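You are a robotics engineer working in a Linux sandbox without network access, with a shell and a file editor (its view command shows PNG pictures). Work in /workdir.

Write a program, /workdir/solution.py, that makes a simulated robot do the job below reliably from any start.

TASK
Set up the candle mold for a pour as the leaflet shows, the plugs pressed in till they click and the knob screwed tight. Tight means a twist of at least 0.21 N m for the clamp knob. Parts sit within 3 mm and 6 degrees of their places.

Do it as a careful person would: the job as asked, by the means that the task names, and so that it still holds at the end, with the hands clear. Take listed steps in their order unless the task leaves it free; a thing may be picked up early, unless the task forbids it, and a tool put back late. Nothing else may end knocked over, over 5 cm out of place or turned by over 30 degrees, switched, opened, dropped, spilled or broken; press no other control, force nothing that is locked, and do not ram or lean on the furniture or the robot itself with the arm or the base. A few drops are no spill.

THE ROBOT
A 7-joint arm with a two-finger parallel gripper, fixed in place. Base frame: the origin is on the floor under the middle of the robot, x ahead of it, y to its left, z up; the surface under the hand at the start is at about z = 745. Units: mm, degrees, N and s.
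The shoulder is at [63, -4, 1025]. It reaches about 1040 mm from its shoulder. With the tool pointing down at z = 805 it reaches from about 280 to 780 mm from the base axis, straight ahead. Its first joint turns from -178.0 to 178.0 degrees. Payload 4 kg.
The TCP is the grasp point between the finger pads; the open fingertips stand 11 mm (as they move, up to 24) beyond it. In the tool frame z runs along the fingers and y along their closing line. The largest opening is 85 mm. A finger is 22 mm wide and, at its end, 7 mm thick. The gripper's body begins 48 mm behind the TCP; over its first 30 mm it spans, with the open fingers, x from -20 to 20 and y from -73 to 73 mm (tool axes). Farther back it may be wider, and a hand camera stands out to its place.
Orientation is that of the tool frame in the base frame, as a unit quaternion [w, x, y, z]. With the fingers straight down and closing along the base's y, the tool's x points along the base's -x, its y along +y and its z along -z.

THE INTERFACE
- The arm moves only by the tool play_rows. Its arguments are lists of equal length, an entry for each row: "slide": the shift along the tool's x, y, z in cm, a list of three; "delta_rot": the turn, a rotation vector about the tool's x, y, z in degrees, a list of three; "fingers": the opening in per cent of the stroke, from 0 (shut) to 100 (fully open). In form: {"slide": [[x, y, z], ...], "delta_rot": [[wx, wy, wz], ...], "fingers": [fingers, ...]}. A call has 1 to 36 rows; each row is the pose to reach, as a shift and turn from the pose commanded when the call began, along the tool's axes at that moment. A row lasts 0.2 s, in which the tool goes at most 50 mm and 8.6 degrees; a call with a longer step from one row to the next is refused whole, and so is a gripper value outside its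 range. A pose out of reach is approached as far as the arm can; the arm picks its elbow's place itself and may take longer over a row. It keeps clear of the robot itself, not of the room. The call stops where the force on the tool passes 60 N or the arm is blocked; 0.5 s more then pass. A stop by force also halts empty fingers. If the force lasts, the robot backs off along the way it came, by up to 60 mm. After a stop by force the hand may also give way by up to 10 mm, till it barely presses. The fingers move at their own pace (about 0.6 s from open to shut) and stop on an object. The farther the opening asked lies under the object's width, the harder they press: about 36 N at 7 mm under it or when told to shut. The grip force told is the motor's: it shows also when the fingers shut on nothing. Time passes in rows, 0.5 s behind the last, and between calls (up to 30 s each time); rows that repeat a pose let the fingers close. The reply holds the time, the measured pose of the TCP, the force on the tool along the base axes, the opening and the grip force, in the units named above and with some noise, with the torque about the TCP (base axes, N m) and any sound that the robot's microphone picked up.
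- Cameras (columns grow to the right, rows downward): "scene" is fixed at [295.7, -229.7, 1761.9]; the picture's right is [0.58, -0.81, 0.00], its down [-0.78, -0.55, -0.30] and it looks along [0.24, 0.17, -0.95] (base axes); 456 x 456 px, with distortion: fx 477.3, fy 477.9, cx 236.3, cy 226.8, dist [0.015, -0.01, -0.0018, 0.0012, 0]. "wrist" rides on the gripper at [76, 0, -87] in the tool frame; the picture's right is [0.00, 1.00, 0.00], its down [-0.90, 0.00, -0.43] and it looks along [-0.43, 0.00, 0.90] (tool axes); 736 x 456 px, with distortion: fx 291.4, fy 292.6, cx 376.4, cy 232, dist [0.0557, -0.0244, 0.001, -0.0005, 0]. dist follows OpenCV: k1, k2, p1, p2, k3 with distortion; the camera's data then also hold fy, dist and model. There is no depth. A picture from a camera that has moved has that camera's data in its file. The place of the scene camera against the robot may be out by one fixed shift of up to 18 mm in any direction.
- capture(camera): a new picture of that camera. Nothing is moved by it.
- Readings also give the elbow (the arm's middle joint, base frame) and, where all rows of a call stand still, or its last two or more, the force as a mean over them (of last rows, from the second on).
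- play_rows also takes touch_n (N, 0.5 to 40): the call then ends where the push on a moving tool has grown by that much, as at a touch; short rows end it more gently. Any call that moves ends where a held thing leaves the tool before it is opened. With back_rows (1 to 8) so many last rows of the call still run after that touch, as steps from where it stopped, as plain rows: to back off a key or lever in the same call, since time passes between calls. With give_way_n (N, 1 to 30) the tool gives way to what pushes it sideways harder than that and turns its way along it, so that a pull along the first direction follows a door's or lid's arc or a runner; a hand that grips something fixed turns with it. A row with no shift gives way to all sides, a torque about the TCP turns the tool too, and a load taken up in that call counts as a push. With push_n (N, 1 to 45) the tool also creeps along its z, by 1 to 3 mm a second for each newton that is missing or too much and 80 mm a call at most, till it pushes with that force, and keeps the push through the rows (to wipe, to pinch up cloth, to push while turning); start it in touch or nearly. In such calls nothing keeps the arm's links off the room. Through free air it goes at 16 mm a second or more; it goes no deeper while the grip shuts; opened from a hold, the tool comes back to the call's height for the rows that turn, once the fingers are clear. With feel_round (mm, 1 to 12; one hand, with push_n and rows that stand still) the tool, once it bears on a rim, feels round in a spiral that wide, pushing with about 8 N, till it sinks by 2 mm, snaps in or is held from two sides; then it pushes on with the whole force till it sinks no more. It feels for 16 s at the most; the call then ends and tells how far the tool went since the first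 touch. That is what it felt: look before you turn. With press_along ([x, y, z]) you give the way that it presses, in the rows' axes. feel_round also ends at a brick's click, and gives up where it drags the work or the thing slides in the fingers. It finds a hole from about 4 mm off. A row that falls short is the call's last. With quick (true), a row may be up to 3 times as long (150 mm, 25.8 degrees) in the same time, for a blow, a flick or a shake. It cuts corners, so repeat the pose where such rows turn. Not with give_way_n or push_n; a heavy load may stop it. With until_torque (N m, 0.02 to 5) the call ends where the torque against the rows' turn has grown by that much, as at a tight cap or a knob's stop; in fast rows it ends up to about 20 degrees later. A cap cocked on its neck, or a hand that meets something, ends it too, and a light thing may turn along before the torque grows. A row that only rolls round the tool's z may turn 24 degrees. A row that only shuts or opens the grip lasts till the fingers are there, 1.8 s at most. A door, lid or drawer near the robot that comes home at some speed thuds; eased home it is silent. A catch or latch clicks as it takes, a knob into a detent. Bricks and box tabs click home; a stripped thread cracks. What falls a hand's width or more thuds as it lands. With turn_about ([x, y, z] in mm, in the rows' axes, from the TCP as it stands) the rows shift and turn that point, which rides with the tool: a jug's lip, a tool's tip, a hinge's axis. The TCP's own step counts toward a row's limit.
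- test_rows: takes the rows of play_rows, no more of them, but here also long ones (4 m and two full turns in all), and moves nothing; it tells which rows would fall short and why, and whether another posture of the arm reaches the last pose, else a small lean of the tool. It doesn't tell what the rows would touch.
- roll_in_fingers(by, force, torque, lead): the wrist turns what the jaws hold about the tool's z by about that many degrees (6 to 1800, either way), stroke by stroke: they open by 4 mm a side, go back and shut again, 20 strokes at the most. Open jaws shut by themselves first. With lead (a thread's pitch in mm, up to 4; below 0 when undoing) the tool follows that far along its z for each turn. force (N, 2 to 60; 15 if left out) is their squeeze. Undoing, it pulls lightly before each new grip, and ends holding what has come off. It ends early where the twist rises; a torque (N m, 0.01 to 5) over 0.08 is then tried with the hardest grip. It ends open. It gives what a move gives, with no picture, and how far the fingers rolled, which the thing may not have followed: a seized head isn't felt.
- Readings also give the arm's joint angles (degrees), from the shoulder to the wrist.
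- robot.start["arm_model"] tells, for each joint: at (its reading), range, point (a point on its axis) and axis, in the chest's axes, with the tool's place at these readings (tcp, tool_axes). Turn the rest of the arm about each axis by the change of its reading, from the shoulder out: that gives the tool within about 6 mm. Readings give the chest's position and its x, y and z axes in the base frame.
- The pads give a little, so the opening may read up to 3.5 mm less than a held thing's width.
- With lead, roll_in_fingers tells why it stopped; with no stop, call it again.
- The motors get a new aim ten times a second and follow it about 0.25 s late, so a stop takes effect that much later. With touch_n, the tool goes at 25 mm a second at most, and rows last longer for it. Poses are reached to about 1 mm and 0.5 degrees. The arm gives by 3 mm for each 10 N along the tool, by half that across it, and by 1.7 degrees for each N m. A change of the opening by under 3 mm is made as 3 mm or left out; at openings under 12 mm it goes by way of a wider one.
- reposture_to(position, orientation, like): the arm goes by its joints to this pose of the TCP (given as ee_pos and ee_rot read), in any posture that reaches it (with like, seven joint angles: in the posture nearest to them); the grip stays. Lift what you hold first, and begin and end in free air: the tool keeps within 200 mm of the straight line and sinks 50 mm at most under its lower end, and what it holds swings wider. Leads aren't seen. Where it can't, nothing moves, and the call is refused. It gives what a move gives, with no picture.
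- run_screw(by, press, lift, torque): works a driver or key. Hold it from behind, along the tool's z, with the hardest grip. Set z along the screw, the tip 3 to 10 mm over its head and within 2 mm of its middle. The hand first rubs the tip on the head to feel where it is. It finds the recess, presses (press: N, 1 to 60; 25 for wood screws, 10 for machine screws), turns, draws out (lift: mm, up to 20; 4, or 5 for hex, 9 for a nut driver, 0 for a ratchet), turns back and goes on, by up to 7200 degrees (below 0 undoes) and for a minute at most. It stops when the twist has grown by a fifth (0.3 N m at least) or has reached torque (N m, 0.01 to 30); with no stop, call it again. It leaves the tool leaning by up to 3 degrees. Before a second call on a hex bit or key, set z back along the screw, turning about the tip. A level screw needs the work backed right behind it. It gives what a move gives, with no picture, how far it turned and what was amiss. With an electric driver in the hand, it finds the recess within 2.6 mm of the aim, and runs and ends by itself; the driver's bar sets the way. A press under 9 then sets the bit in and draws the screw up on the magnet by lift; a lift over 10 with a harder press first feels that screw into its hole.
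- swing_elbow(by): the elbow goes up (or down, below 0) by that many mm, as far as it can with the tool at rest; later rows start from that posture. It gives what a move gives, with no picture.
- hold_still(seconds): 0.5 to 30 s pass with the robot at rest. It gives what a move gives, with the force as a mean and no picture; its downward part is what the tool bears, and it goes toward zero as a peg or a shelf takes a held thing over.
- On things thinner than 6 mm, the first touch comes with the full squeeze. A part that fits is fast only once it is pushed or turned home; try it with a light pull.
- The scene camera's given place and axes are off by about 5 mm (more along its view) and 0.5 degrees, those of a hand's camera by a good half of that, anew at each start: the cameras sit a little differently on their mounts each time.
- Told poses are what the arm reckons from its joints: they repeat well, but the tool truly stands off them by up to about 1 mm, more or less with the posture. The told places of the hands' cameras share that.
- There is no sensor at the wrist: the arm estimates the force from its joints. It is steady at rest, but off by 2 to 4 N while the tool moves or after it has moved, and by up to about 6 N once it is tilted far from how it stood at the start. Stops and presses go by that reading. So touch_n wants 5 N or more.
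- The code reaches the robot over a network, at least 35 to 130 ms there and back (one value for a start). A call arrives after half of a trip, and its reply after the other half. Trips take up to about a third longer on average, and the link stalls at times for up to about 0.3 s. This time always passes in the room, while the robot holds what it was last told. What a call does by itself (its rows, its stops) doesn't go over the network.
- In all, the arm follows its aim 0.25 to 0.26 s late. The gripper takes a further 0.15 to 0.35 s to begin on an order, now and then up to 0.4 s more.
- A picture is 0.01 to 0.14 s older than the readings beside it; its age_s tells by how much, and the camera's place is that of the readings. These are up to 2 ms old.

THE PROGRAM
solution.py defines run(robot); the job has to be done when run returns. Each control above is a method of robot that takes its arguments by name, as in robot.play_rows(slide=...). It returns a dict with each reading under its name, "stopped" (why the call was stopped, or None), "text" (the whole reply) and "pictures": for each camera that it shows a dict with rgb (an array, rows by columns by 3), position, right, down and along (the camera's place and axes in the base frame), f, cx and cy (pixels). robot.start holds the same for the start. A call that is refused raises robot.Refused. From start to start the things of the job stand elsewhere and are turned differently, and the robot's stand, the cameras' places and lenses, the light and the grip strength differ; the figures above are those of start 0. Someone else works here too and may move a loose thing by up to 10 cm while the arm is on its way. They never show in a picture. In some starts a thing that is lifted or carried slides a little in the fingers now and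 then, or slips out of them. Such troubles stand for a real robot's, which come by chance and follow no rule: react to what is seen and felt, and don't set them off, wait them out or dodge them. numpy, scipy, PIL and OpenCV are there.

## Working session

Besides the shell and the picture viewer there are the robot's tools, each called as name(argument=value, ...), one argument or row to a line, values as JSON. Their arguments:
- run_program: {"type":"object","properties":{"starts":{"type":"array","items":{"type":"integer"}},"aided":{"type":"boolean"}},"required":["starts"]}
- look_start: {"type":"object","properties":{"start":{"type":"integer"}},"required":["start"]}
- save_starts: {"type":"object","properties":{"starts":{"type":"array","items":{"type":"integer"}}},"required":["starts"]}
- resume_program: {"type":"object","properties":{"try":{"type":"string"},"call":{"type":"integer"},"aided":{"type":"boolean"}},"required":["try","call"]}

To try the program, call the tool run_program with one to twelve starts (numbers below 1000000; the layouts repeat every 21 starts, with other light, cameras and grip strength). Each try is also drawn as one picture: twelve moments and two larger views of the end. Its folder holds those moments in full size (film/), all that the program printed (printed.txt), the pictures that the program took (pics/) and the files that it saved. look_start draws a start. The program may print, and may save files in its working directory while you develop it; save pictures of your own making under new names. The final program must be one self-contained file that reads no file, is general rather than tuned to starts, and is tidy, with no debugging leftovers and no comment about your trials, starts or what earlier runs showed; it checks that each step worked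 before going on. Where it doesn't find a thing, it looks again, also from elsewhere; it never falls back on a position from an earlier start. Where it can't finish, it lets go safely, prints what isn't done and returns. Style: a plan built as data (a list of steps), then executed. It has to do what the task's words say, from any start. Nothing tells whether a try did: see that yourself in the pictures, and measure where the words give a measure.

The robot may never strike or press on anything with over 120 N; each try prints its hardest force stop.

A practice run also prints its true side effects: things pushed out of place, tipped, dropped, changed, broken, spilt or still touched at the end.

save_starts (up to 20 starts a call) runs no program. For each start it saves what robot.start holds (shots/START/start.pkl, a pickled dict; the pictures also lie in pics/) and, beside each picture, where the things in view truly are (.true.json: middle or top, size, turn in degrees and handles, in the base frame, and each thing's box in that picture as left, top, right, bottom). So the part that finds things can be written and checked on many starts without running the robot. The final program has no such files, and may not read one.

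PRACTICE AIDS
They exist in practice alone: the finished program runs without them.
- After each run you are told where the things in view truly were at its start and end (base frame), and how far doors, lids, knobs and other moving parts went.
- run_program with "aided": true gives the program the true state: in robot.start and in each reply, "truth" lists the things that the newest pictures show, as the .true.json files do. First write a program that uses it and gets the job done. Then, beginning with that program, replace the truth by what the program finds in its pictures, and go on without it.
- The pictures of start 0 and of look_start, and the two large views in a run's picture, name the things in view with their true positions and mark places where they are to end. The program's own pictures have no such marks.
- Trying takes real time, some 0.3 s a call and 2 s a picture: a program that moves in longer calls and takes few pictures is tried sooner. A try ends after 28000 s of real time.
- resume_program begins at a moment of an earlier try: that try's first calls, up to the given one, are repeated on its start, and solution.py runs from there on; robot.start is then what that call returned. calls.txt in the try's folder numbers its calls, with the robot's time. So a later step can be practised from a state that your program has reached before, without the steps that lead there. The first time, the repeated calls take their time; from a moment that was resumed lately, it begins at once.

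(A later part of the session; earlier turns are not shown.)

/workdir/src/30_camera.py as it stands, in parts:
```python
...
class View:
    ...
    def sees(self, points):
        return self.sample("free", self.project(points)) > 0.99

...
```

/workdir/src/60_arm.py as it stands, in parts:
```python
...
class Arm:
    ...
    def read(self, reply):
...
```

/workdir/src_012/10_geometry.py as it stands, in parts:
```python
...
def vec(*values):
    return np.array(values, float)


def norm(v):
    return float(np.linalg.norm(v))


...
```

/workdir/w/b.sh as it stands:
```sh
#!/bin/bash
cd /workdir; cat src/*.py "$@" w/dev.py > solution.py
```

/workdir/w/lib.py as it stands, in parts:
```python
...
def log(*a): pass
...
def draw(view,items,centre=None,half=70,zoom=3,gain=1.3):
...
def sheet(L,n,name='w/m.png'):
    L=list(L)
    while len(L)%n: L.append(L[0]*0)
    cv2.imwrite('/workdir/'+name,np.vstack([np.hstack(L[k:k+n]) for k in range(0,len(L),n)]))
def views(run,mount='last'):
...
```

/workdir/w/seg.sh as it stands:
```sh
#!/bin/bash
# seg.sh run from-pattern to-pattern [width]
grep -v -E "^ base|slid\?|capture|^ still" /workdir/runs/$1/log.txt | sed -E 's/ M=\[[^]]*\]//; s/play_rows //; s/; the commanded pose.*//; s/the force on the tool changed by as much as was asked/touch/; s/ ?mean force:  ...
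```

run_program(
  starts=[63,64,66,70],
)

```text
start 63: the program ran to its end; ended at 947 s after 447 calls; force stops 0; side effects: none; picture: runs/018_start63/film.png
truly, at the start (base frame, mm): wick pin middle [710.0, -94.0, 797.0], turned -90.0 degrees; wide mold tube middle [645.0, 253.0, 789.0], turned -125.0 degrees; wide centering ring middle [416.0, 21.0, 753.0], turned 139.0 degrees; wick pin middle [710.0, -134.0, 797.0], turned -90.0 degrees; slim mold tube middle [659.0, -84.0, 789.0], turned -56.0 degrees; slim centering ring middle [704.0, 9.0, 762.0], turned -37.0 degrees; wick pin middle [710.0, -174.0, 797.0], turned -90.0 degrees; slim mold tube middle [585.0, 403.0, 789.0], turned 145.0 degrees; slim centering ring middle [545.0, -238.0, 762.0], turned 177.0 degrees; wick pin middle [710.0, -214.0, 797.0], turned -90.0 degrees; wide mold tube middle [687.0, 402.0, 789.0], turned -164.0 degrees; wide centering ring middle [615.0, -165.0, 762.0], turned -90.0 degrees; clamp cross middle [555.0, -342.0, 762.0], turned -42.0 degrees; wide mold plug middle [493.0, 325.0, 764.0], turned -75.0 degrees; slim mold plug middle [404.0, -63.0, 755.0], turned -119.0 degrees; slim mold plug middle [743.0, 151.0, 764.0], turned -79.0 degrees
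truly, at the end (base frame, mm): wick pin middle [619.0, 79.0, 816.0], turned -80.0 degrees; wide mold tube middle [619.0, 78.0, 807.0], turned -80.0 degrees; wide centering ring middle [542.0, 2.0, 844.0], turned -91.0 degrees; wick pin middle [542.0, 2.0, 816.0], turned -59.0 degrees; slim mold tube middle [542.0, 79.0, 807.0], turned -41.0 degrees; slim centering ring middle [619.0, 2.0, 844.0], turned 0.0 degrees; wick pin middle [619.0, 2.0, 816.0], turned -102.0 degrees; slim mold tube middle [619.0, 2.0, 807.0], turned 77.0 degrees; slim centering ring middle [542.0, 79.0, 844.0], turned -90.0 degrees; wick pin middle [542.0, 78.0, 816.0], turned -52.0 degrees; wide mold tube middle [542.0, 2.0, 807.0], turned -125.0 degrees; wide centering ring middle [619.0, 79.0, 844.0], turned -90.0 degrees; clamp cross middle [581.0, 40.0, 860.0], turned 90.0 degrees; wide mold plug middle [619.0, 79.0, 776.0], turned -113.0 degrees; slim mold plug middle [542.0, 79.0, 776.0], turned -27.0 degrees; slim mold plug middle [619.0, 2.0, 776.0], turned 8.0 degrees
step 7 (pin): the pin is not in the fingers
The mold is set up.

start 64: the program ran to its end; ended at 1059 s after 491 calls; force stops 0; side effects: none; picture: runs/018_start64/film.png
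truly, at the start (base frame, mm): wick pin middle [760.0, -44.0, 797.0], turned -90.0 degrees; wide mold tube middle [766.0, 229.0, 789.0], turned 1.0 degrees; wide centering ring middle [468.0, 44.0, 753.0], turned -108.0 degrees; wick pin middle [760.0, -84.0, 797.0], turned -90.0 degrees; slim mold tube middle [783.0, 71.0, 789.0], turned 123.0 degrees; slim centering ring middle [665.0, -45.0, 762.0], turned -90.0 degrees; wick pin middle [760.0, -124.0, 797.0], turned -90.0 degrees; slim mold tube middle [652.0, 412.0, 789.0], turned 35.0 degrees; slim centering ring middle [547.0, -257.0, 762.0], turned 75.0 degrees; wick pin middle [760.0, -164.0, 797.0], turned -90.0 degrees; wide mold tube middle [769.0, 457.0, 789.0], turned 83.0 degrees; wide centering ring middle [665.0, -115.0, 762.0], turned -90.0 degrees; clamp cross middle [638.0, -316.0, 759.0], turned -81.0 degrees; wide mold plug middle [541.0, 231.0, 764.0], turned -60.0 degrees; slim mold plug middle [581.0, 379.0, 764.0], turned -34.0 degrees; slim mold plug middle [624.0, 223.0, 764.0], turned -47.0 degrees
truly, at the end (base frame, mm): wick pin middle [669.0, 128.0, 816.0], turned -75.0 degrees; wide mold tube middle [669.0, 128.0, 807.0], turned -77.0 degrees; wide centering ring middle [592.0, 52.0, 844.0], turned -90.0 degrees; wick pin middle [592.0, 51.0, 816.0], turned -75.0 degrees; slim mold tube middle [592.0, 129.0, 807.0], turned 121.0 degrees; slim centering ring middle [668.0, 51.0, 844.0], turned 0.0 degrees; wick pin middle [592.0, 128.0, 816.0], turned -82.0 degrees; slim mold tube middle [669.0, 51.0, 807.0], turned -25.0 degrees; slim centering ring middle [592.0, 128.0, 844.0], turned 90.0 degrees; wick pin middle [669.0, 52.0, 816.0], turned -80.0 degrees; wide mold tube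 middle [592.0, 52.0, 807.0], turned 124.0 degrees; wide centering ring middle [669.0, 128.0, 844.0], turned 0.0 degrees; clamp cross middle [630.0, 90.0, 860.0], turned 0.0 degrees; wide mold plug middle [669.0, 129.0, 776.0], turned -80.0 degrees; slim mold plug middle [669.0, 52.0, 776.0], turned -59.0 degrees; slim mold plug middle [592.0, 129.0, 776.0], turned -66.0 degrees
The mold is set up.

start 66: the program ran to its end; ended at 950 s after 444 calls; force stops 0; side effects: none; picture: runs/018_start66/film.png
truly, at the start (base frame, mm): wide mold tube middle [622.0, 301.0, 789.0], turned 113.0 degrees; wide centering ring middle [406.0, 49.0, 753.0], turned -123.0 degrees; slim mold tube middle [707.0, 315.0, 789.0], turned 124.0 degrees; slim centering ring middle [615.0, -45.0, 762.0], turned -90.0 degrees; wick pin middle [710.0, -124.0, 797.0], turned -90.0 degrees; slim mold tube middle [368.0, 131.0, 780.0], turned 50.0 degrees; slim centering ring middle [630.0, -280.0, 762.0], turned -177.0 degrees; wick pin middle [710.0, -164.0, 797.0], turned -90.0 degrees; wide mold tube middle [676.0, 436.0, 789.0], turned 159.0 degrees; wide centering ring middle [615.0, -115.0, 762.0], turned -90.0 degrees; clamp cross middle [525.0, -262.0, 762.0], turned -17.0 degrees; wide mold plug middle [469.0, 337.0, 760.0], turned -96.0 degrees; slim mold plug middle [605.0, 376.0, 764.0], turned 128.0 degrees; slim mold plug middle [719.0, 73.0, 764.0], turned 15.0 degrees; wide mold plug middle [714.0, 153.0, 764.0], turned -178.0 degrees; clamp knob middle [835.0, -221.0, 754.0], turned 99.0 degrees
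truly, at the end (base frame, mm): wick pin middle [619.0, 128.0, 816.0], turned -67.0 degrees; wide mold tube middle [619.0, 128.0, 807.0], turned 157.0 degrees; wide centering ring middle [542.0, 52.0, 844.0], turned -89.0 degrees; wick pin middle [542.0, 52.0, 816.0], turned -75.0 degrees; slim mold tube middle [542.0, 128.0, 807.0], turned 92.0 degrees; slim centering ring middle [619.0, 52.0, 844.0], turned 0.0 degrees; wick pin middle [542.0, 129.0, 816.0], turned -90.0 degrees; slim mold tube middle [619.0, 52.0, 807.0], turned 5.0 degrees; slim centering ring middle [542.0, 128.0, 844.0], turned -179.0 degrees; wick pin middle [619.0, 51.0, 816.0], turned -79.0 degrees; wide mold tube middle [542.0, 52.0, 807.0], turned -161.0 degrees; wide centering ring middle [619.0, 128.0, 844.0], turned 0.0 degrees; clamp cross middle [580.0, 90.0, 860.0], turned 0.0 degrees; wide mold plug middle [542.0, 52.0, 776.0], turned 180.0 degrees; slim mold plug middle [619.0, 52.0, 776.0], turned 53.0 degrees; slim mold plug middle [542.0, 129.0, 776.0], turned 8.0 degrees
The mold is set up.

start 70: the program ran to its end; ended at 957 s after 446 calls; force stops 0; side effects: none; picture: runs/018_start70/film.png
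truly, at the start (base frame, mm): wick pin middle [710.0, -44.0, 797.0], turned -90.0 degrees; wide mold tube middle [708.0, 220.0, 789.0], turned 88.0 degrees; wide centering ring middle [400.0, 37.0, 753.0], turned -136.0 degrees; wick pin middle [710.0, -84.0, 797.0], turned -90.0 degrees; slim mold tube middle [643.0, 289.0, 789.0], turned 76.0 degrees; slim centering ring middle [582.0, 244.0, 762.0], turned -77.0 degrees; wick pin middle [710.0, -124.0, 797.0], turned -90.0 degrees; slim mold tube middle [448.0, 270.0, 763.0], turned -94.0 degrees; slim centering ring middle [459.0, -102.0, 753.0], turned 152.0 degrees; wick pin middle [710.0, -164.0, 797.0], turned -90.0 degrees; wide mold tube middle [668.0, 383.0, 789.0], turned -103.0 degrees; wide centering ring middle [591.0, -114.0, 762.0], turned -154.0 degrees; clamp cross middle [586.0, -296.0, 761.0], turned -132.0 degrees; wide mold plug middle [439.0, 169.0, 755.0], turned 123.0 degrees; slim mold plug middle [538.0, 409.0, 764.0], turned -157.0 degrees; slim mold plug middle [644.0, 220.0, 764.0], turned 114.0 degrees
truly, at the end (base frame, mm): wick pin middle [619.0, 128.0, 816.0], turned -74.0 degrees; wide mold tube middle [619.0, 128.0, 807.0], turned 129.0 degrees; wide centering ring middle [541.0, 50.0, 844.0], turned -91.0 degrees; wick pin middle [542.0, 51.0, 816.0], turned -73.0 degrees; slim mold tube middle [543.0, 128.0, 807.0], turned 44.0 degrees; slim centering ring middle [543.0, 128.0, 844.0], turned -90.0 degrees; wick pin middle [542.0, 128.0, 816.0], turned -83.0 degrees; slim mold tube middle [619.0, 51.0, 807.0], turned -101.0 degrees; slim centering ring middle [619.0, 51.0, 844.0], turned 180.0 degrees; wick pin middle [619.0, 51.0, 816.0], turned -83.0 degrees;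 wide mold tube middle [541.0, 51.0, 807.0], turned -67.0 degrees; wide centering ring middle [619.0, 128.0, 844.0], turned 179.0 degrees; clamp cross middle [580.0, 90.0, 860.0], turned -1.0 degrees; wide mold plug middle [619.0, 129.0, 776.0], turned 102.0 degrees; slim mold plug middle [542.0, 129.0, 776.0], turned -111.0 degrees; slim mold plug middle [619.0, 52.0, 776.0], turned 157.0 degrees
The mold is set up.
```

```bash
cd /workdir && cat > w/sum.sh <<'E'
#!/bin/bash
# one-line digest of each run
for r in "$@"; do r=${r#runs/}; L=/workdir/runs/$r/log.txt
echo "== $r snaps $(grep -c 'heard.*snap' $L) thuds $(grep -c 'heard.*thud' $L) askew: $(grep '^ askew' $L | awk '{printf "%s ",$2}')"
grep -h '^ turned\|TROUBLE\|UNWIND\|UNSEATED\|GONE\|^park\|Traceback' $L | cut -c1-110 | sed 's/  */ /g' | tr '\n' '|' | cut -c1-900; echo; grep '^ sits knob' $L | tail -1
done
E
chmod +x w/sum.sh; w/sum.sh runs/018_*; cat w/c1.py | head -30
```

```text
== 018_start63 snaps 4 thuds 0 askew: 13.0 0.0 -19.0 -1.0 13.0 0.0 -26.0 0.0 
TROUBLE the pin is not in the fingers| turned 2140.0 the twist at the wrist rose to the torque asked for|

 sits knob 2 [1.19 0.4  0.17] 0.0 0.73
== 018_start64 snaps 4 thuds 0 askew: 13.0 0.0 -25.0 0.0 13.0 0.0 -22.0 0.0 
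park wide tube [630.3 231.69 815.11]|park wide tube [630.06 230.81 818.54]|park knob [ 648.46 -249.8 784.03]| turned 2173.0 the twist at the wrist rose to the torque asked for|

 sits knob 2 [1.16 0.34 0.92] 0.0 0.72
== 018_start66 snaps 4 thuds 0 askew: 13.0 0.0 -23.0 1.0 13.0 1.0 -24.0 0.0 
park knob [ 620. -107.11 784.98]| turned 2143.0 the twist at the wrist rose to the torque asked for|

 sits knob 2 [-0.    0.34  0.64] 0.0 0.75
== 018_start70 snaps 4 thuds 0 askew: 12.0 -1.0 -24.0 -1.0 12.0 0.0 -25.0 0.0 
park slim tube [448.09 265.44 799.03]| turned 2183.0 the twist at the wrist rose to the torque asked for|

 sits knob 2 [0.72 0.14 0.96] 0.0 0.69
exec(open('/workdir/w/lib.py').read())
import re
def joints_of(arm,angles):
    moved=Pose(np.zeros(3)); out=[]
    for (point,axis,at),angle in zip(arm.chain,angles):
        out.append(moved.to_world(point)); R=turn(axis,angle-at); moved=moved*Pose(point-R@point,R)
    return np.array(out),(moved*arm.chain_end)
for run in sys.argv[1:]:
    n=int(run.split('start')[1])%21
    class R0: start=pickle.load(open(f'/workdir/shots/{n}/start.pkl','rb'))
    arm=Arm(R0); rows=[]
    for l in open(f'/workdir/runs/{run}/log.txt'):
        m=re.search(r'#(\d+) .* p=(\[[^]]*\]).*J=(\[[^]]*\])',l)
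        if not m: continue
        P,t=joints_of(arm,eval(m[3])); t0=np.array(eval(m[2])); P=P+(t0-t.p)*0; rows.append((m[1],P[3].round(),P[5].round(),(t.p-t0).round(),'leant' in l or 'blocked' in l,re.findall(r'the (\w+) leant[^|]*?(\d+) N',l)))
    print(run,arm.shoulder)
    for r in rows:
        if r[4]: print(*r)
    print('min wrist y free:'); 
    for r in sorted([r for r in rows if not r[4]],key=lambda r:r[2][1])[:60:12]: print(*r)
    print('min elbow y free:'); 
    for r in sorted([r for r in rows if not r[4]],key=lambda r:r[1][1])[:3]: print(*r)
```

```bash
cd /workdir && cp -r src src_018 && w/b.sh && python -c "import solution"; rm -f log.txt views.pkl; grep -c _STAGE solution.py; grep -c "practice staging" solution.py; df -h /workdir | tail -1
```

```text
0
0
/dev/vda        252G  8.5G   73G  11% /
```

View /workdir/runs/018_start64/film.png

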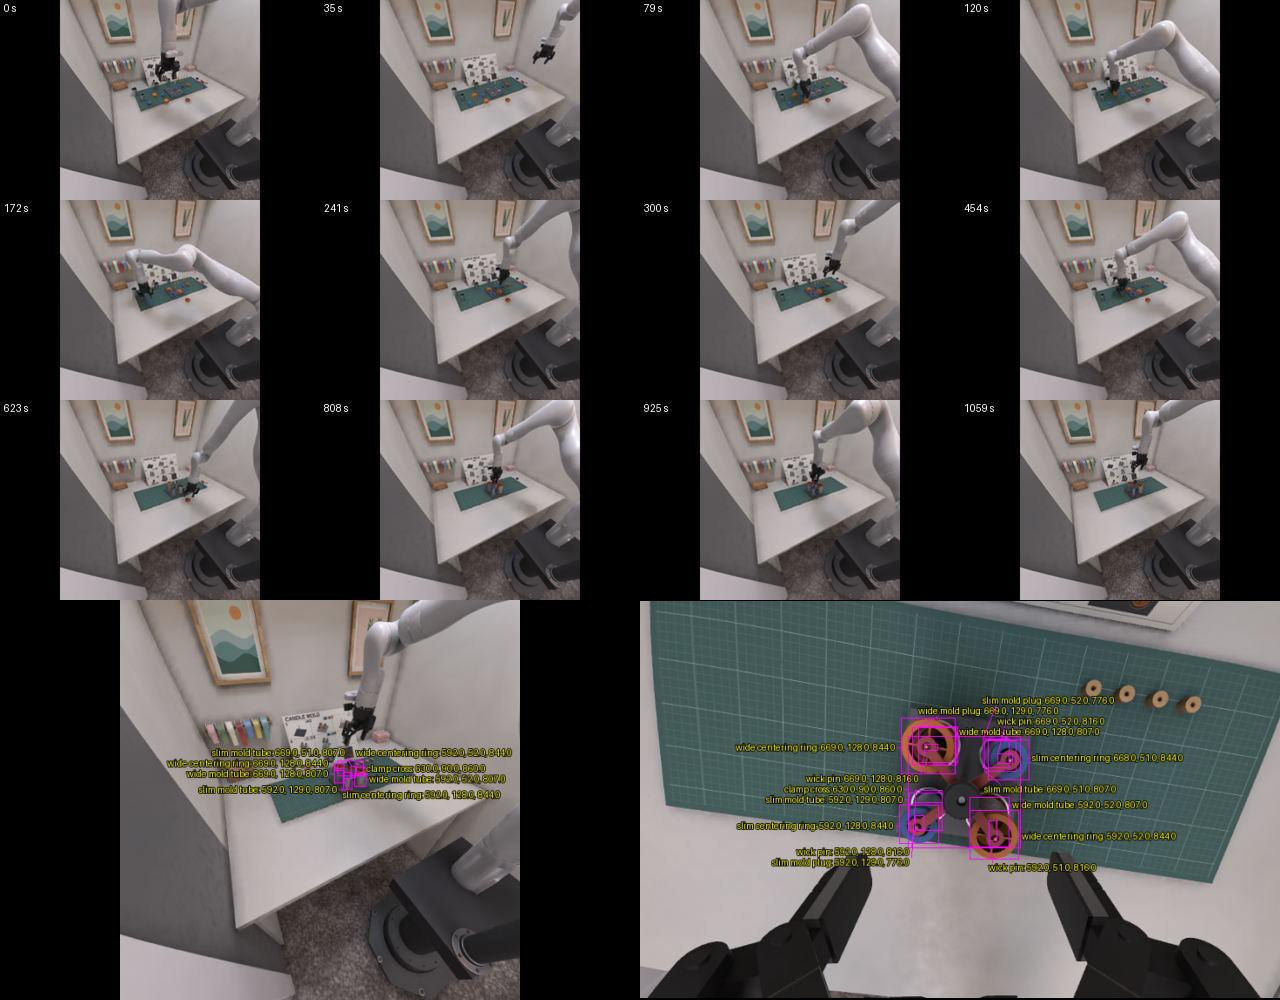

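run_program(
  starts=[107,214,321,428,535,642,749,856],
)

```text
start 107: the program ran to its end; ended at 982 s after 478 calls; force stops 0; side effects: none; picture: runs/019_start107/film.png
truly, at the start (base frame, mm): wick pin middle [760.0, 56.0, 797.0], turned -90.0 degrees; wide mold tube middle [739.0, 407.0, 789.0], turned -111.0 degrees; wide centering ring middle [479.0, 129.0, 753.0], turned 113.0 degrees; wick pin middle [760.0, 16.0, 797.0], turned -90.0 degrees; slim mold tube middle [717.0, -6.0, 789.0], turned 126.0 degrees; slim centering ring middle [611.0, 56.0, 762.0], turned 20.0 degrees; wick pin middle [760.0, -24.0, 797.0], turned -90.0 degrees; slim mold tube middle [476.0, 358.0, 763.0], turned -90.0 degrees; slim centering ring middle [430.0, 39.0, 753.0], turned 137.0 degrees; wick pin middle [760.0, -64.0, 797.0], turned -90.0 degrees; wide mold tube middle [717.0, 563.0, 789.0], turned 167.0 degrees; wide centering ring middle [763.0, 112.0, 762.0], turned -111.0 degrees; clamp cross middle [603.0, -144.0, 762.0], turned -1.0 degrees; wide mold plug middle [560.0, 511.0, 764.0], turned -148.0 degrees; slim mold plug middle [594.0, 353.0, 764.0], turned -35.0 degrees; slim mold plug middle [759.0, 226.0, 764.0], turned -138.0 degrees
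truly, at the end (base frame, mm): wick pin middle [669.0, 229.0, 816.0], turned -64.0 degrees; wide mold tube middle [669.0, 229.0, 807.0], turned 131.0 degrees; wide centering ring middle [592.0, 152.0, 844.0], turned 179.0 degrees; wick pin middle [592.0, 152.0, 816.0], turned -72.0 degrees; slim mold tube middle [592.0, 229.0, 807.0], turned 133.0 degrees; slim centering ring middle [592.0, 228.0, 844.0], turned 91.0 degrees; wick pin middle [592.0, 229.0, 816.0], turned -64.0 degrees; slim mold tube middle [669.0, 152.0, 807.0], turned -110.0 degrees; slim centering ring middle [669.0, 152.0, 844.0], turned 91.0 degrees; wick pin middle [669.0, 152.0, 816.0], turned -90.0 degrees; wide mold tube middle [592.0, 153.0, 807.0], turned -104.0 degrees; wide centering ring middle [668.0, 228.0, 844.0], turned -1.0 degrees; clamp cross middle [630.0, 190.0, 860.0], turned 90.0 degrees; wide mold plug middle [592.0, 152.0, 776.0], turned -101.0 degrees; slim mold plug middle [592.0, 229.0, 776.0], turned -66.0 degrees; slim mold plug middle [669.0, 152.0, 776.0], turned -76.0 degrees
The mold is set up.

start 214: the program ran to its end; ended at 1026 s after 493 calls; force stops 0; side effects: none; picture: runs/019_start214/film.png
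truly, at the start (base frame, mm): wick pin middle [710.0, -94.0, 797.0], turned -90.0 degrees; wide mold tube middle [720.0, 260.0, 789.0], turned 149.0 degrees; wide centering ring middle [506.0, -85.0, 762.0], turned 15.0 degrees; wick pin middle [710.0, -134.0, 797.0], turned -90.0 degrees; slim mold tube middle [704.0, 83.0, 789.0], turned 2.0 degrees; slim centering ring middle [718.0, 6.0, 762.0], turned 129.0 degrees; wick pin middle [710.0, -174.0, 797.0], turned -90.0 degrees; slim mold tube middle [376.0, 227.0, 780.0], turned -178.0 degrees; slim centering ring middle [577.0, -363.0, 753.0], turned 150.0 degrees; wick pin middle [710.0, -214.0, 797.0], turned -90.0 degrees; wide mold tube middle [698.0, 380.0, 789.0], turned -163.0 degrees; wide centering ring middle [615.0, -165.0, 762.0], turned -90.0 degrees; clamp cross middle [511.0, -187.0, 762.0], turned 86.0 degrees; wide mold plug middle [540.0, 170.0, 764.0], turned -90.0 degrees; slim mold plug middle [584.0, 334.0, 764.0], turned 21.0 degrees; slim mold plug middle [678.0, 164.0, 764.0], turned -157.0 degrees
truly, at the end (base frame, mm): wick pin middle [618.0, 2.0, 816.0], turned -84.0 degrees; wide mold tube middle [618.0, 79.0, 807.0], turned 21.0 degrees; wide centering ring middle [542.0, 2.0, 844.0], turned 0.0 degrees; wick pin middle [541.0, 78.0, 816.0], turned -53.0 degrees; slim mold tube middle [541.0, 79.0, 807.0], turned -11.0 degrees; slim centering ring middle [541.0, 79.0, 844.0], turned 89.0 degrees; wick pin middle [542.0, 2.0, 816.0], turned -27.0 degrees; slim mold tube middle [618.0, 1.0, 807.0], turned 122.0 degrees; slim centering ring middle [618.0, 1.0, 844.0], turned 180.0 degrees; wick pin middle [618.0, 79.0, 816.0], turned -32.0 degrees; wide mold tube middle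 [542.0, 2.0, 807.0], turned -124.0 degrees; wide centering ring middle [618.0, 78.0, 844.0], turned -89.0 degrees; clamp cross middle [580.0, 40.0, 860.0], turned 91.0 degrees; wide mold plug middle [618.0, 79.0, 776.0], turned -111.0 degrees; slim mold plug middle [541.0, 78.0, 776.0], turned 70.0 degrees; slim mold plug middle [618.0, 2.0, 776.0], turned 158.0 degrees
step 5 (pin): the pin is not in the fingers
The mold is set up.

start 321: the program ran to its end; ended at 915 s after 450 calls; force stops 0; side effects: none; picture: runs/019_start321/film.png
truly, at the start (base frame, mm): wick pin middle [760.0, 6.0, 797.0], turned -90.0 degrees; wide mold tube middle [750.0, 345.0, 789.0], turned -90.0 degrees; wide centering ring middle [563.0, 15.0, 762.0], turned -141.0 degrees; wick pin middle [760.0, -34.0, 797.0], turned -90.0 degrees; slim mold tube middle [777.0, 72.0, 789.0], turned 126.0 degrees; slim centering ring middle [749.0, 153.0, 762.0], turned 130.0 degrees; wick pin middle [760.0, -74.0, 797.0], turned -90.0 degrees; slim mold tube middle [429.0, 254.0, 780.0], turned 14.0 degrees; slim centering ring middle [528.0, -154.0, 759.0], turned -45.0 degrees; wick pin middle [760.0, -114.0, 797.0], turned -90.0 degrees; wide mold tube middle [784.0, 405.0, 789.0], turned 1.0 degrees; wide centering ring middle [645.0, -59.0, 762.0], turned -131.0 degrees; clamp cross middle [681.0, -255.0, 760.0], turned -144.0 degrees; wide mold plug middle [445.0, 113.0, 755.0], turned 57.0 degrees; slim mold plug middle [649.0, 377.0, 764.0], turned 13.0 degrees; slim mold plug middle [753.0, 285.0, 764.0], turned -167.0 degrees
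truly, at the end (base frame, mm): wick pin middle [669.0, 179.0, 816.0], turned -66.0 degrees; wide mold tube middle [669.0, 179.0, 807.0], turned 136.0 degrees; wide centering ring middle [592.0, 101.0, 844.0], turned -180.0 degrees; wick pin middle [592.0, 102.0, 816.0], turned -74.0 degrees; slim mold tube middle [669.0, 101.0, 807.0], turned 89.0 degrees; slim centering ring middle [593.0, 178.0, 844.0], turned 92.0 degrees; wick pin middle [592.0, 179.0, 816.0], turned -81.0 degrees; slim mold tube middle [592.0, 179.0, 807.0], turned -23.0 degrees; slim centering ring middle [670.0, 101.0, 844.0], turned 91.0 degrees; wick pin middle [669.0, 102.0, 816.0], turned -91.0 degrees; wide mold tube middle [592.0, 102.0, 807.0], turned 47.0 degrees; wide centering ring middle [669.0, 179.0, 844.0], turned -90.0 degrees; clamp cross middle [631.0, 140.0, 860.0], turned 0.0 degrees; wide mold plug middle [669.0, 179.0, 776.0], turned 26.0 degrees; slim mold plug middle [592.0, 179.0, 776.0], turned -9.0 degrees; slim mold plug middle [669.0, 102.0, 776.0], turned -149.0 degrees
The mold is set up.

start 428: the program ran to its end; ended at 919 s after 445 calls; force stops 0; side effects: none; picture: runs/019_start428/film.png
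truly, at the start (base frame, mm): wide mold tube middle [700.0, 395.0, 789.0], turned -90.0 degrees; wide centering ring middle [504.0, 54.0, 762.0], turned -107.0 degrees; slim mold tube middle [634.0, 379.0, 789.0], turned 54.0 degrees; slim centering ring middle [629.0, 56.0, 762.0], turned -97.0 degrees; slim mold tube middle [581.0, 544.0, 789.0], turned 5.0 degrees; slim centering ring middle [498.0, -99.0, 762.0], turned -47.0 degrees; wide mold tube middle [741.0, 557.0, 789.0], turned -165.0 degrees; wide centering ring middle [615.0, -15.0, 762.0], turned -90.0 degrees; clamp cross middle [637.0, -108.0, 762.0], turned 7.0 degrees; wide mold plug middle [585.0, 463.0, 764.0], turned -109.0 degrees; slim mold plug middle [399.0, 441.0, 755.0], turned -121.0 degrees; slim mold plug middle [722.0, 149.0, 764.0], turned -177.0 degrees; wide mold plug middle [706.0, 254.0, 764.0], turned 140.0 degrees; clamp knob middle [737.0, -164.0, 763.0], turned -63.0 degrees
truly, at the end (base frame, mm): wick pin middle [619.0, 229.0, 816.0], turned -76.0 degrees; wide mold tube middle [619.0, 229.0, 807.0], turned 132.0 degrees; wide centering ring middle [542.0, 152.0, 844.0], turned -91.0 degrees; wick pin middle [542.0, 152.0, 816.0], turned -72.0 degrees; slim mold tube middle [542.0, 229.0, 807.0], turned 25.0 degrees; slim centering ring middle [619.0, 152.0, 844.0], turned 0.0 degrees; wick pin middle [542.0, 229.0, 816.0], turned -97.0 degrees; slim mold tube middle [619.0, 152.0, 807.0], turned 62.0 degrees; slim centering ring middle [542.0, 229.0, 844.0], turned -89.0 degrees; wick pin middle [619.0, 152.0, 816.0], turned -82.0 degrees; wide mold tube middle [542.0, 152.0, 807.0], turned -44.0 degrees; wide centering ring middle [619.0, 229.0, 844.0], turned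 -90.0 degrees; clamp cross middle [581.0, 190.0, 860.0], turned 90.0 degrees; wide mold plug middle [542.0, 152.0, 776.0], turned -86.0 degrees; slim mold plug middle [542.0, 229.0, 776.0], turned -167.0 degrees; slim mold plug middle [619.0, 152.0, 776.0], turned 146.0 degrees
The mold is set up.

start 535: the program ran to its end; ended at 911 s after 455 calls; force stops 0; side effects: none; picture: runs/019_start535/film.png
truly, at the start (base frame, mm): wide mold tube middle [700.0, 345.0, 789.0], turned -90.0 degrees; wide centering ring middle [411.0, 81.0, 753.0], turned 95.0 degrees; slim mold tube middle [663.0, 265.0, 789.0], turned 12.0 degrees; slim centering ring middle [726.0, 194.0, 762.0], turned 91.0 degrees; wick pin middle [710.0, -74.0, 797.0], turned -90.0 degrees; slim mold tube middle [396.0, 365.0, 780.0], turned 177.0 degrees; slim centering ring middle [486.0, -104.0, 762.0], turned -54.0 degrees; wick pin middle [710.0, -114.0, 797.0], turned -90.0 degrees; wide mold tube middle [811.0, 411.0, 768.0], turned 90.0 degrees; wide centering ring middle [654.0, -30.0, 762.0], turned -57.0 degrees; clamp cross middle [561.0, -202.0, 762.0], turned -17.0 degrees; wide mold plug middle [649.0, 457.0, 764.0], turned -68.0 degrees; slim mold plug middle [542.0, 441.0, 764.0], turned 153.0 degrees; slim mold plug middle [705.0, 97.0, 764.0], turned -26.0 degrees; wide mold plug middle [594.0, 353.0, 764.0], turned -106.0 degrees; clamp knob middle [743.0, -230.0, 763.0], turned -128.0 degrees
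truly, at the end (base frame, mm): wick pin middle [619.0, 178.0, 816.0], turned -98.0 degrees; wide mold tube middle [619.0, 179.0, 807.0], turned 131.0 degrees; wide centering ring middle [541.0, 102.0, 844.0], turned 179.0 degrees; wick pin middle [542.0, 102.0, 816.0], turned -75.0 degrees; slim mold tube middle [619.0, 101.0, 807.0], turned -33.0 degrees; slim centering ring middle [618.0, 101.0, 844.0], turned -1.0 degrees; wick pin middle [542.0, 179.0, 816.0], turned -83.0 degrees; slim mold tube middle [542.0, 179.0, 807.0], turned 125.0 degrees; slim centering ring middle [541.0, 179.0, 844.0], turned -90.0 degrees; wick pin middle [618.0, 101.0, 816.0], turned -91.0 degrees; wide mold tube middle [542.0, 101.0, 807.0], turned -13.0 degrees; wide centering ring middle [618.0, 178.0, 844.0], turned -88.0 degrees; clamp cross middle [580.0, 140.0, 860.0], turned -1.0 degrees; wide mold plug middle [542.0, 102.0, 776.0], turned -15.0 degrees; slim mold plug middle [542.0, 179.0, 776.0], turned 175.0 degrees; slim mold plug middle [619.0, 102.0, 776.0], turned -50.0 degrees
The mold is set up.

start 642: the program ran to its end; ended at 2297 s after 1174 calls; force stops 0; side effects: none; picture: runs/019_start642/film.png
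truly, at the start (base frame, mm): wick pin middle [710.0, -44.0, 797.0], turned -90.0 degrees; wide mold tube middle [620.0, 292.0, 789.0], turned -149.0 degrees; wide centering ring middle [459.0, 68.0, 753.0], turned 1.0 degrees; wick pin middle [710.0, -84.0, 797.0], turned -90.0 degrees; slim mold tube middle [745.0, 137.0, 789.0], turned -84.0 degrees; slim centering ring middle [615.0, -45.0, 762.0], turned -90.0 degrees; wick pin middle [710.0, -124.0, 797.0], turned -90.0 degrees; slim mold tube middle [574.0, 437.0, 789.0], turned 142.0 degrees; slim centering ring middle [437.0, -67.0, 753.0], turned -169.0 degrees; wick pin middle [710.0, -164.0, 797.0], turned -90.0 degrees; wide mold tube middle [776.0, 504.0, 768.0], turned 148.0 degrees; wide centering ring middle [615.0, -115.0, 762.0], turned -90.0 degrees; clamp cross middle [624.0, -324.0, 758.0], turned 92.0 degrees; wide mold plug middle [511.0, 214.0, 764.0], turned -170.0 degrees; slim mold plug middle [499.0, 293.0, 764.0], turned 133.0 degrees; slim mold plug middle [716.0, 49.0, 764.0], turned -160.0 degrees
truly, at the end (base frame, mm): wick pin middle [620.0, 127.0, 816.0], turned -83.0 degrees; wide mold tube middle [618.0, 128.0, 807.0], turned -109.0 degrees; wide centering ring middle [459.0, 68.0, 753.0], turned 1.0 degrees; wick pin middle [542.0, 129.0, 816.0], turned -90.0 degrees; slim mold tube middle [745.0, 137.0, 789.0], turned -84.0 degrees; slim centering ring middle [615.0, -45.0, 762.0], turned -90.0 degrees; wick pin middle [544.0, 52.0, 816.0], turned -43.0 degrees; slim mold tube middle [574.0, 437.0, 789.0], turned 142.0 degrees; slim centering ring middle [437.0, -67.0, 753.0], turned -169.0 degrees; wick pin middle [621.0, 51.0, 816.0], turned -90.0 degrees; wide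 mold tube middle [901.0, 414.0, 769.0], turned 156.0 degrees; wide centering ring middle [615.0, -115.0, 762.0], turned -90.0 degrees; clamp cross middle [624.0, -324.0, 758.0], turned 92.0 degrees; wide mold plug middle [619.0, 129.0, 776.0], turned 157.0 degrees; slim mold plug middle [542.0, 129.0, 776.0], turned -174.0 degrees; slim mold plug middle [619.0, 52.0, 776.0], turned -176.0 degrees
step 10 (wide tube): the wide tube is not in the fingers
step 10 (wide tube): no wide tube was found that the hand can take
step 10 (wide tube): no wide tube was found that the hand can take
step 10 (wide tube): no wide tube was found that the hand can take
step 10 (wide tube): no wide tube was found that the hand can take
step 10 (wide tube): no wide tube was found that the hand can take
step 10 (wide tube): no wide tube was found that the hand can take
step 10 (wide tube): no wide tube was found that the hand can take
step 10 (wide tube): no wide tube was found that the hand can take
step 10 (wide tube): no wide tube was found that the hand can take
Not done: step 10 (wide tube), step 11 (slim tube), step 12 (slim tube), step 13 (wide ring), step 14 (wide ring), step 15 (slim ring), step 16 (slim ring), step 17 (cross), step 18 (knob).

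start 749: the program ran to its end; ended at 1027 s after 504 calls; force stops 0; side effects: none; picture: runs/019_start749/film.png
truly, at the start (base frame, mm): wick pin middle [710.0, 106.0, 797.0], turned -90.0 degrees; wide mold tube middle [619.0, 448.0, 789.0], turned 116.0 degrees; wide centering ring middle [427.0, 253.0, 753.0], turned 111.0 degrees; wick pin middle [710.0, 66.0, 797.0], turned -90.0 degrees; slim mold tube middle [693.0, 145.0, 789.0], turned -97.0 degrees; slim centering ring middle [615.0, 105.0, 762.0], turned -90.0 degrees; wick pin middle [710.0, 26.0, 797.0], turned -90.0 degrees; slim mold tube middle [426.0, 458.0, 762.0], turned -93.0 degrees; slim centering ring middle [477.0, 28.0, 758.0], turned 107.0 degrees; wick pin middle [710.0, -14.0, 797.0], turned -90.0 degrees; wide mold tube middle [730.0, 535.0, 789.0], turned -34.0 degrees; wide centering ring middle [615.0, 35.0, 762.0], turned -90.0 degrees; clamp cross middle [592.0, -116.0, 762.0], turned 71.0 degrees; wide mold plug middle [610.0, 562.0, 764.0], turned 166.0 degrees; slim mold plug middle [511.0, 539.0, 764.0], turned -70.0 degrees; slim mold plug middle [739.0, 248.0, 764.0], turned -154.0 degrees
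truly, at the end (base frame, mm): wick pin middle [619.0, 202.0, 816.0], turned -4.0 degrees; wide mold tube middle [619.0, 279.0, 807.0], turned 102.0 degrees; wide centering ring middle [542.0, 201.0, 844.0], turned 1.0 degrees; wick pin middle [619.0, 279.0, 816.0], turned -107.0 degrees; slim mold tube middle [542.0, 279.0, 807.0], turned -104.0 degrees; slim centering ring middle [542.0, 279.0, 844.0], turned 0.0 degrees; wick pin middle [542.0, 202.0, 816.0], turned -75.0 degrees; slim mold tube middle [619.0, 202.0, 807.0], turned -141.0 degrees; slim centering ring middle [620.0, 202.0, 844.0], turned -3.0 degrees; wick pin middle [542.0, 279.0, 816.0], turned -93.0 degrees; wide mold tube middle [542.0, 202.0, 807.0], turned 83.0 degrees; wide centering ring middle [619.0, 279.0, 844.0], turned 0.0 degrees; clamp cross middle [580.0, 240.0, 860.0], turned 90.0 degrees; wide mold plug middle [542.0, 202.0, 776.0], turned 167.0 degrees; slim mold plug middle [542.0, 279.0, 776.0], turned -117.0 degrees; slim mold plug middle [619.0, 202.0, 776.0], turned 78.0 degrees
The mold is set up.

start 856: the program ran to its end; ended at 971 s after 445 calls; force stops 0; side effects: none; picture: runs/019_start856/film.png
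truly, at the start (base frame, mm): wick pin middle [710.0, 56.0, 797.0], turned -90.0 degrees; wide mold tube middle [720.0, 384.0, 789.0], turned -103.0 degrees; wide centering ring middle [540.0, 55.0, 762.0], turned -90.0 degrees; wick pin middle [710.0, 16.0, 797.0], turned -90.0 degrees; slim mold tube middle [714.0, 321.0, 789.0], turned -170.0 degrees; slim centering ring middle [663.0, 54.0, 762.0], turned -89.0 degrees; wick pin middle [710.0, -24.0, 797.0], turned -90.0 degrees; slim mold tube middle [549.0, 460.0, 789.0], turned 76.0 degrees; slim centering ring middle [450.0, 28.0, 753.0], turned -93.0 degrees; wick pin middle [710.0, -64.0, 797.0], turned -90.0 degrees; wide mold tube middle [660.0, 495.0, 789.0], turned 62.0 degrees; wide centering ring middle [574.0, -18.0, 762.0], turned -7.0 degrees; clamp cross middle [559.0, -201.0, 761.0], turned 76.0 degrees; wide mold plug middle [428.0, 195.0, 755.0], turned 55.0 degrees; slim mold plug middle [479.0, 425.0, 762.0], turned -58.0 degrees; slim mold plug middle [630.0, 318.0, 764.0], turned 29.0 degrees
truly, at the end (base frame, mm): wick pin middle [619.0, 228.0, 816.0], turned -75.0 degrees; wide mold tube middle [542.0, 151.0, 807.0], turned -79.0 degrees; wide centering ring middle [541.0, 152.0, 844.0], turned -89.0 degrees; wick pin middle [541.0, 152.0, 816.0], turned -83.0 degrees; slim mold tube middle [618.0, 151.0, 807.0], turned 134.0 degrees; slim centering ring middle [542.0, 229.0, 844.0], turned -90.0 degrees; wick pin middle [542.0, 229.0, 816.0], turned -98.0 degrees; slim mold tube middle [542.0, 229.0, 807.0], turned 32.0 degrees; slim centering ring middle [618.0, 151.0, 844.0], turned -90.0 degrees; wick pin middle [618.0, 151.0, 816.0], turned -80.0 degrees; wide mold tube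 middle [619.0, 229.0, 807.0], turned -92.0 degrees; wide centering ring middle [619.0, 228.0, 844.0], turned 0.0 degrees; clamp cross middle [580.0, 190.0, 860.0], turned 177.0 degrees; wide mold plug middle [619.0, 229.0, 776.0], turned 13.0 degrees; slim mold plug middle [619.0, 152.0, 776.0], turned -39.0 degrees; slim mold plug middle [542.0, 229.0, 776.0], turned 74.0 degrees
step 4 (slim plug): no slim plug was found that the hand can take
The mold is set up.
```

```bash
cd /workdir && w/sum.sh runs/019_* | cut -c1-400; w/seg.sh 019_start642 "STEP step 10" "TROUBLE" 220 | head -30; grep -n "^take\|^ seen\|TROUBLE" runs/019_start642/log.txt | sed -n '/wide tube/,$p' | head -30 | cut -c1-150
```

```text
== 019_start107 snaps 4 thuds 0 askew: -1.0 -1.0 1.0 1.0 
park wide tube [491.18 245.18 801.27]|park slim tube [478.27 345.37 799.59]|park knob [668.7 -48.63 783.37]| turned 2198.0 the twist at the wrist rose to the torque asked for|

 sits knob 2 [1.08 0.59 1.16] 0.0 0.75
== 019_start214 snaps 4 thuds 0 askew: 1.0 -5.0 0.0 -1.0 5.0 -1.0 
TROUBLE the pin is not in the fingers|park knob [ 618.88 -177.82 784.87]|park knob [ 582.03 -100.93 785.32]| turned 2140.0 the twist at the wrist rose to the torque asked for|

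 sits knob 2 [-0.04  0.66  0.54] 0.0 0.72
== 019_start321 snaps 4 thuds 0 askew: 0.0 0.0 2.0 1.0 
park knob [ 668.94 -100. 784.63]| turned 2188.0 the twist at the wrist rose to the torque asked for|

 sits knob 2 [0.79 0.42 0.97] 0.0 0.74
== 019_start428 snaps 4 thuds 0 askew: 4.0 0.0 -1.0 1.0 0.0 
park wide tube [543.94 423.68 811.32]|park wide tube [542.93 425.43 807.08]| turned 2183.0 the twist at the wrist rose to the torque asked for|

 sits knob 2 [0.7  0.44 0.5 ] 0.0 0.74
== 019_start535 snaps 4 thuds 0 askew: 2.0 -1.0 0.0 -1.0 
park wide tube [539.55 -27.08 811.18]|park knob [ 659.11 -199.68 784.78]| turned 2142.0 the twist at the wrist rose to the torque asked for|

 sits knob 2 [ 0.75 -0.01  0.78] 0.0 0.77
== 019_start642 snaps 4 thuds 0 askew: 
TROUBLE the wide tube is not in the fingers|TROUBLE no wide tube was found that the hand can take|TROUBLE no wide tube was found that the hand can take|TROUBLE no wide tube was found that the hand can take|UNWIND|TROUBLE no wide tube was found that the hand can take|TROUBLE no wide tube was found that the hand can take|UNWIND|TROUBLE no wide tube was found that the hand can take|UNWIND|TROUBLE no 

== 019_start749 snaps 4 thuds 0 askew: 0.0 1.0 0.0 -3.0 
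park wide plug [539.68 358.55 784.99]|park wide tube [441.9 136.33 801.05]|park slim tube [406.3 458.4 801.59]|park knob [ 697.64 -101.88 785.11]| turned 2183.0 the twist at the wrist rose to the torque asked for|

 sits knob 2 [1.01 0.08 0.47] 0.0 0.73
== 019_start856 snaps 4 thuds 0 askew: 0.0 0.0 0.0 -1.0 
GONE wide tube [719.23 384.25 787.75] [0.23]|GONE slim plug [482.44 423.16 757.34] [0.2]|TROUBLE no slim plug was found that the hand can take| turned 2130.0 the twist at the wrist rose to the torque asked for|

 sits knob 2 [0.92 0.32 1.05] 0.0 0.68
STEP step 10 (wide tube) calls 207 time 352.1
take wide tube [776.16 504.5 766.38] pitch 30 cost 35.4
 #208 swing_elbow 0 {'by': 150} p=[618.3,128.0,896.0] F=[-0.3,0.0,-1.2] w=59.5 J=[4,44,-16,71,11,66,47] OOR: row 1
 #209 8 p=[690.4,325.2,881.8] F=[-2.7,0.2,0.9] w=59.5 J=[4,54,-30,65,2,45,56] 
 #210 swing_elbow 0 {'by': 150} p=[690.0,325.3,881.6] F=[-1.3,0.1,1.0] w=59.5 J=[11,52,-13,66,-17,46,67] OOR: row 1
 #211 8 p=[724.5,420.0,815.4] F=[-1.9,0.8,0.3] w=59.5 J=[3,67,-35,72,-41,15,67] 
 #212 swing_elbow 0 {'by': 150} p=[724.2,420.3,815.9] F=[-2.8,1.7,0.4] w=59.5 J=[10,63,-18,73,-70,24,85] OOR: row 1
 #213 5 p=[725.3,423.4,814.3] F=[-2.7,2.2,-0.5] w=59.5 J=[4,67,-31,80,-112,16,109] 
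 #215 swing_elbow 0 {'by': 150} p=[725.5,424.2,814.7] F=[-2.8,2.0,-0.8] w=59.5 J=[14,63,-12,81,-112,28,96] OOR: row 1
 #216 8 p=[725.7,424.5,814.3] F=[-2.1,0.2,0.6] w=59.5 J=[23,62,4,64,-63,38,93] 
 #217 8 p=[736.0,440.1,814.8] F=[-2.9,1.3,0.2] w=59.5 J=[22,64,0,57,-52,38,133] 
 #218 8 p=[736.9,442.1,801.8] F=[-3.2,1.0,0.2] w=59.5 J=[8,69,-28,75,-107,17,152] 
 #219 swing_elbow 0 {'by': 150} p=[737.2,441.9,802.5] F=[-2.7,0.5,0.3] w=59.5 J=[15,66,-13,76,-109,26,143] OOR: row 1
 #220 1 p=[737.1,441.8,802.0] F=[-3.1,0.4,-0.1] w=59.5 J=[15,66,-13,76,-109,26,144]
 seen [776.35 504.94 768.11] moved [0.19 0.44 1.73] tilt 88.9 [0.57,0.44]
 #222 2 p=[744.5,453.7,796.0] F=[-3.0,0.9,1.0] w=59.5 J=[16,68,-13,72,-107,25,141] 
 #223 9 {'touch_n': 10} p=[764.0,486.0,773.2] F=[-2.7,0.8,1.5] w=59.5 J=[19,73,-12,63,-100,23,131] 
 #224 2 p=[764.2,486.3,773.7] F=[-3.0,1.1,0.8] w=45.6 J=[19,73,-12,63,-99,23,131]
 hold off [-0.02 0. -0.46] width 45.6
 #225 3 p=[763.6,486.3,798.1] F=[-2.3,1.7,-1.3] w=45.6 J=[19,70,-12,64,-96,23,127] 
 #226 8 p=[756.3,473.0,819.4] F=[-2.1,1.9,1.7] w=38.1 J=[23,66,-1,60,-74,30,117] stopped in row 5: the held thing left the tool
272:take wide tube [619.81 291.99 788.21] pitch 0  cost 2.8
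277: seen [620.18 291.77 789.42] moved [ 0.37 -0.22  1.2 ] tilt 0.0 [0.73, 0.83]
297:take wide tube [776.16 504.5  766.38] pitch 30  cost 35.4
312: seen [776.35 504.94 768.11] moved [0.19 0.44 1.73] tilt 88.9 [0.57, 0.44]
319:TROUBLE the wide tube is not in the fingers
357:TROUBLE no wide tube was found that the hand can take
370:take wide tube [536.83 215.66 786.93] pitch -45  cost 64.4
381: seen [535.74 212.25 784.87] moved [-1.09 -3.41 -2.06] tilt 87.7 [0.1, 0.17]
396:take wide tube [684.53 400.9  779.27] pitch 37  cost 64.4
406: seen [685.51 400.36 781.06] moved [ 0.98 -0.54  1.79] tilt 87.7 [0.13, 0.22]
419:take wide tube [716.9  202.93 771.85] pitch 75  cost 115.6
424: seen [716.48 203.12 766.63] moved [-0.42  0.19 -5.22] tilt 89.5 [0.36, 0.25]
435:take wide tube [567.59  67.73 794.12] pitch -10  cost 29.6
440: seen [568.14  68.43 799.35] moved [0.55 0.7  5.23] tilt 0.0 [0.16, 0.13]
454:take wide tube [733.46 203.38 775.62] pitch -75  cost 113.8
459: seen [735.24 201.97 779.09] moved [ 1.78 -1.41  3.47] tilt 89.9 [0.25, 0.16]
489:TROUBLE no wide tube was found that the hand can take
502:take wide tube [536.66 212.23 787.39] pitch -52  cost 66.9
510: seen [536.21 212.09 787.13] moved [-0.45 -0.14 -0.26] tilt 89.0 [0.1, 0.18]
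524:take wide tube [732.81 235.33 771.56] pitch -75  cost 114.5
529: seen [734.11 233.82 771.35] moved [ 1.31 -1.51 -0.22] tilt 88.7 [0.22, 0.19]
539:take wide tube [576.29  72.66 804.05] pitch 15  cost 40.1
547: seen [578.25  74.98 801.39] moved [ 1.96  2.32 -2.66] tilt 0.0 [0.12, 0.12]
566:take wide tube [734.27  76.46 775.06] pitch 52  cost 72.9
572: seen [734.52  76.14 772.69] moved [ 0.24 -0.33 -2.38] tilt 88.6 [0.15, 0.35]
584:take wide tube [548.47 -66.92 774.14] pitch -45  cost 69.5
589: seen [547.04 -65.27 774.79] moved [-1.43  1.65  0.64] tilt 89.3 [0.25, 0.15]
624:TROUBLE no wide tube was found that the hand can take
637:take wide tube [536.5  214.62 787.76] pitch -45  cost 64.7
646: seen [536.54 213.12 786.27] moved [ 0.04 -1.5  -1.48] tilt 87.2 [0.13, 0.18]
```

```bash
cd /workdir && sed -n '319,700p' runs/019_start642/log.txt | grep "^rescan" | head -12 | grep -o "wide tube \[[^]]*\] t[0-9]* [0-9.]*\|^rescan" | tr '\n' ' ' | sed 's/rescan/\n/g'; echo; cat > w/f.py <<'E'
exec(open('/workdir/w/lib.py').read())
run=sys.argv[1]; P=vec(*eval(sys.argv[2])); lo,hi=eval(sys.argv[3]); V=views(run); L=[]
for k,v in enumerate(V):
    if lo<=v.call<=hi and v.sees(P):
        im=draw(v,[],centre=P,half=int(sys.argv[4]) if len(sys.argv)>4 else 70,zoom=2); cv2.putText(im,f'{k} c{v.call} d{norm(v.pose.p-P):.0f}',(2,14),0,0.5,(0,255,255)); L.append(im)
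print(len(L)); sheet(L[:15],5)
E
python w/f.py 019_start642 "(901,414,769)" "(227,330)"
```

```text
 wide tube [901. 414. 768.] t89 0.85 
 wide tube [901. 414. 768.] t89 0.85 wide tube [537. 216. 787.] t88 0.43 
 wide tube [901. 414. 768.] t89 0.85 wide tube [537. 216. 787.] t88 0.43 
 wide tube [901. 414. 768.] t89 0.85 wide tube [685. 401. 779.] t86 0.52 
 wide tube [901. 414. 768.] t89 0.85 wide tube [717. 203. 772.] t87 0.48 
 wide tube [901. 414. 768.] t89 0.85 wide tube [568.  68. 794.] t0 0.57 
 wide tube [901. 414. 768.] t89 0.85 wide tube [733. 203. 776.] t90 0.53 
 wide tube [901. 414. 768.] t89 0.85 wide tube [717.  51. 775.] t87 0.52 
 wide tube [901. 414. 768.] t89 0.85 wide tube [537. 212. 787.] t88 0.46 
 wide tube [901. 414. 768.] t89 0.85 wide tube [537. 212. 787.] t88 0.46 
 wide tube [901. 414. 768.] t89 0.85 wide tube [733. 235. 772.] t89 0.52 
 wide tube [901. 414. 768.] t89 0.85 wide tube [576.  73. 804.] t11 0.45 
7
```

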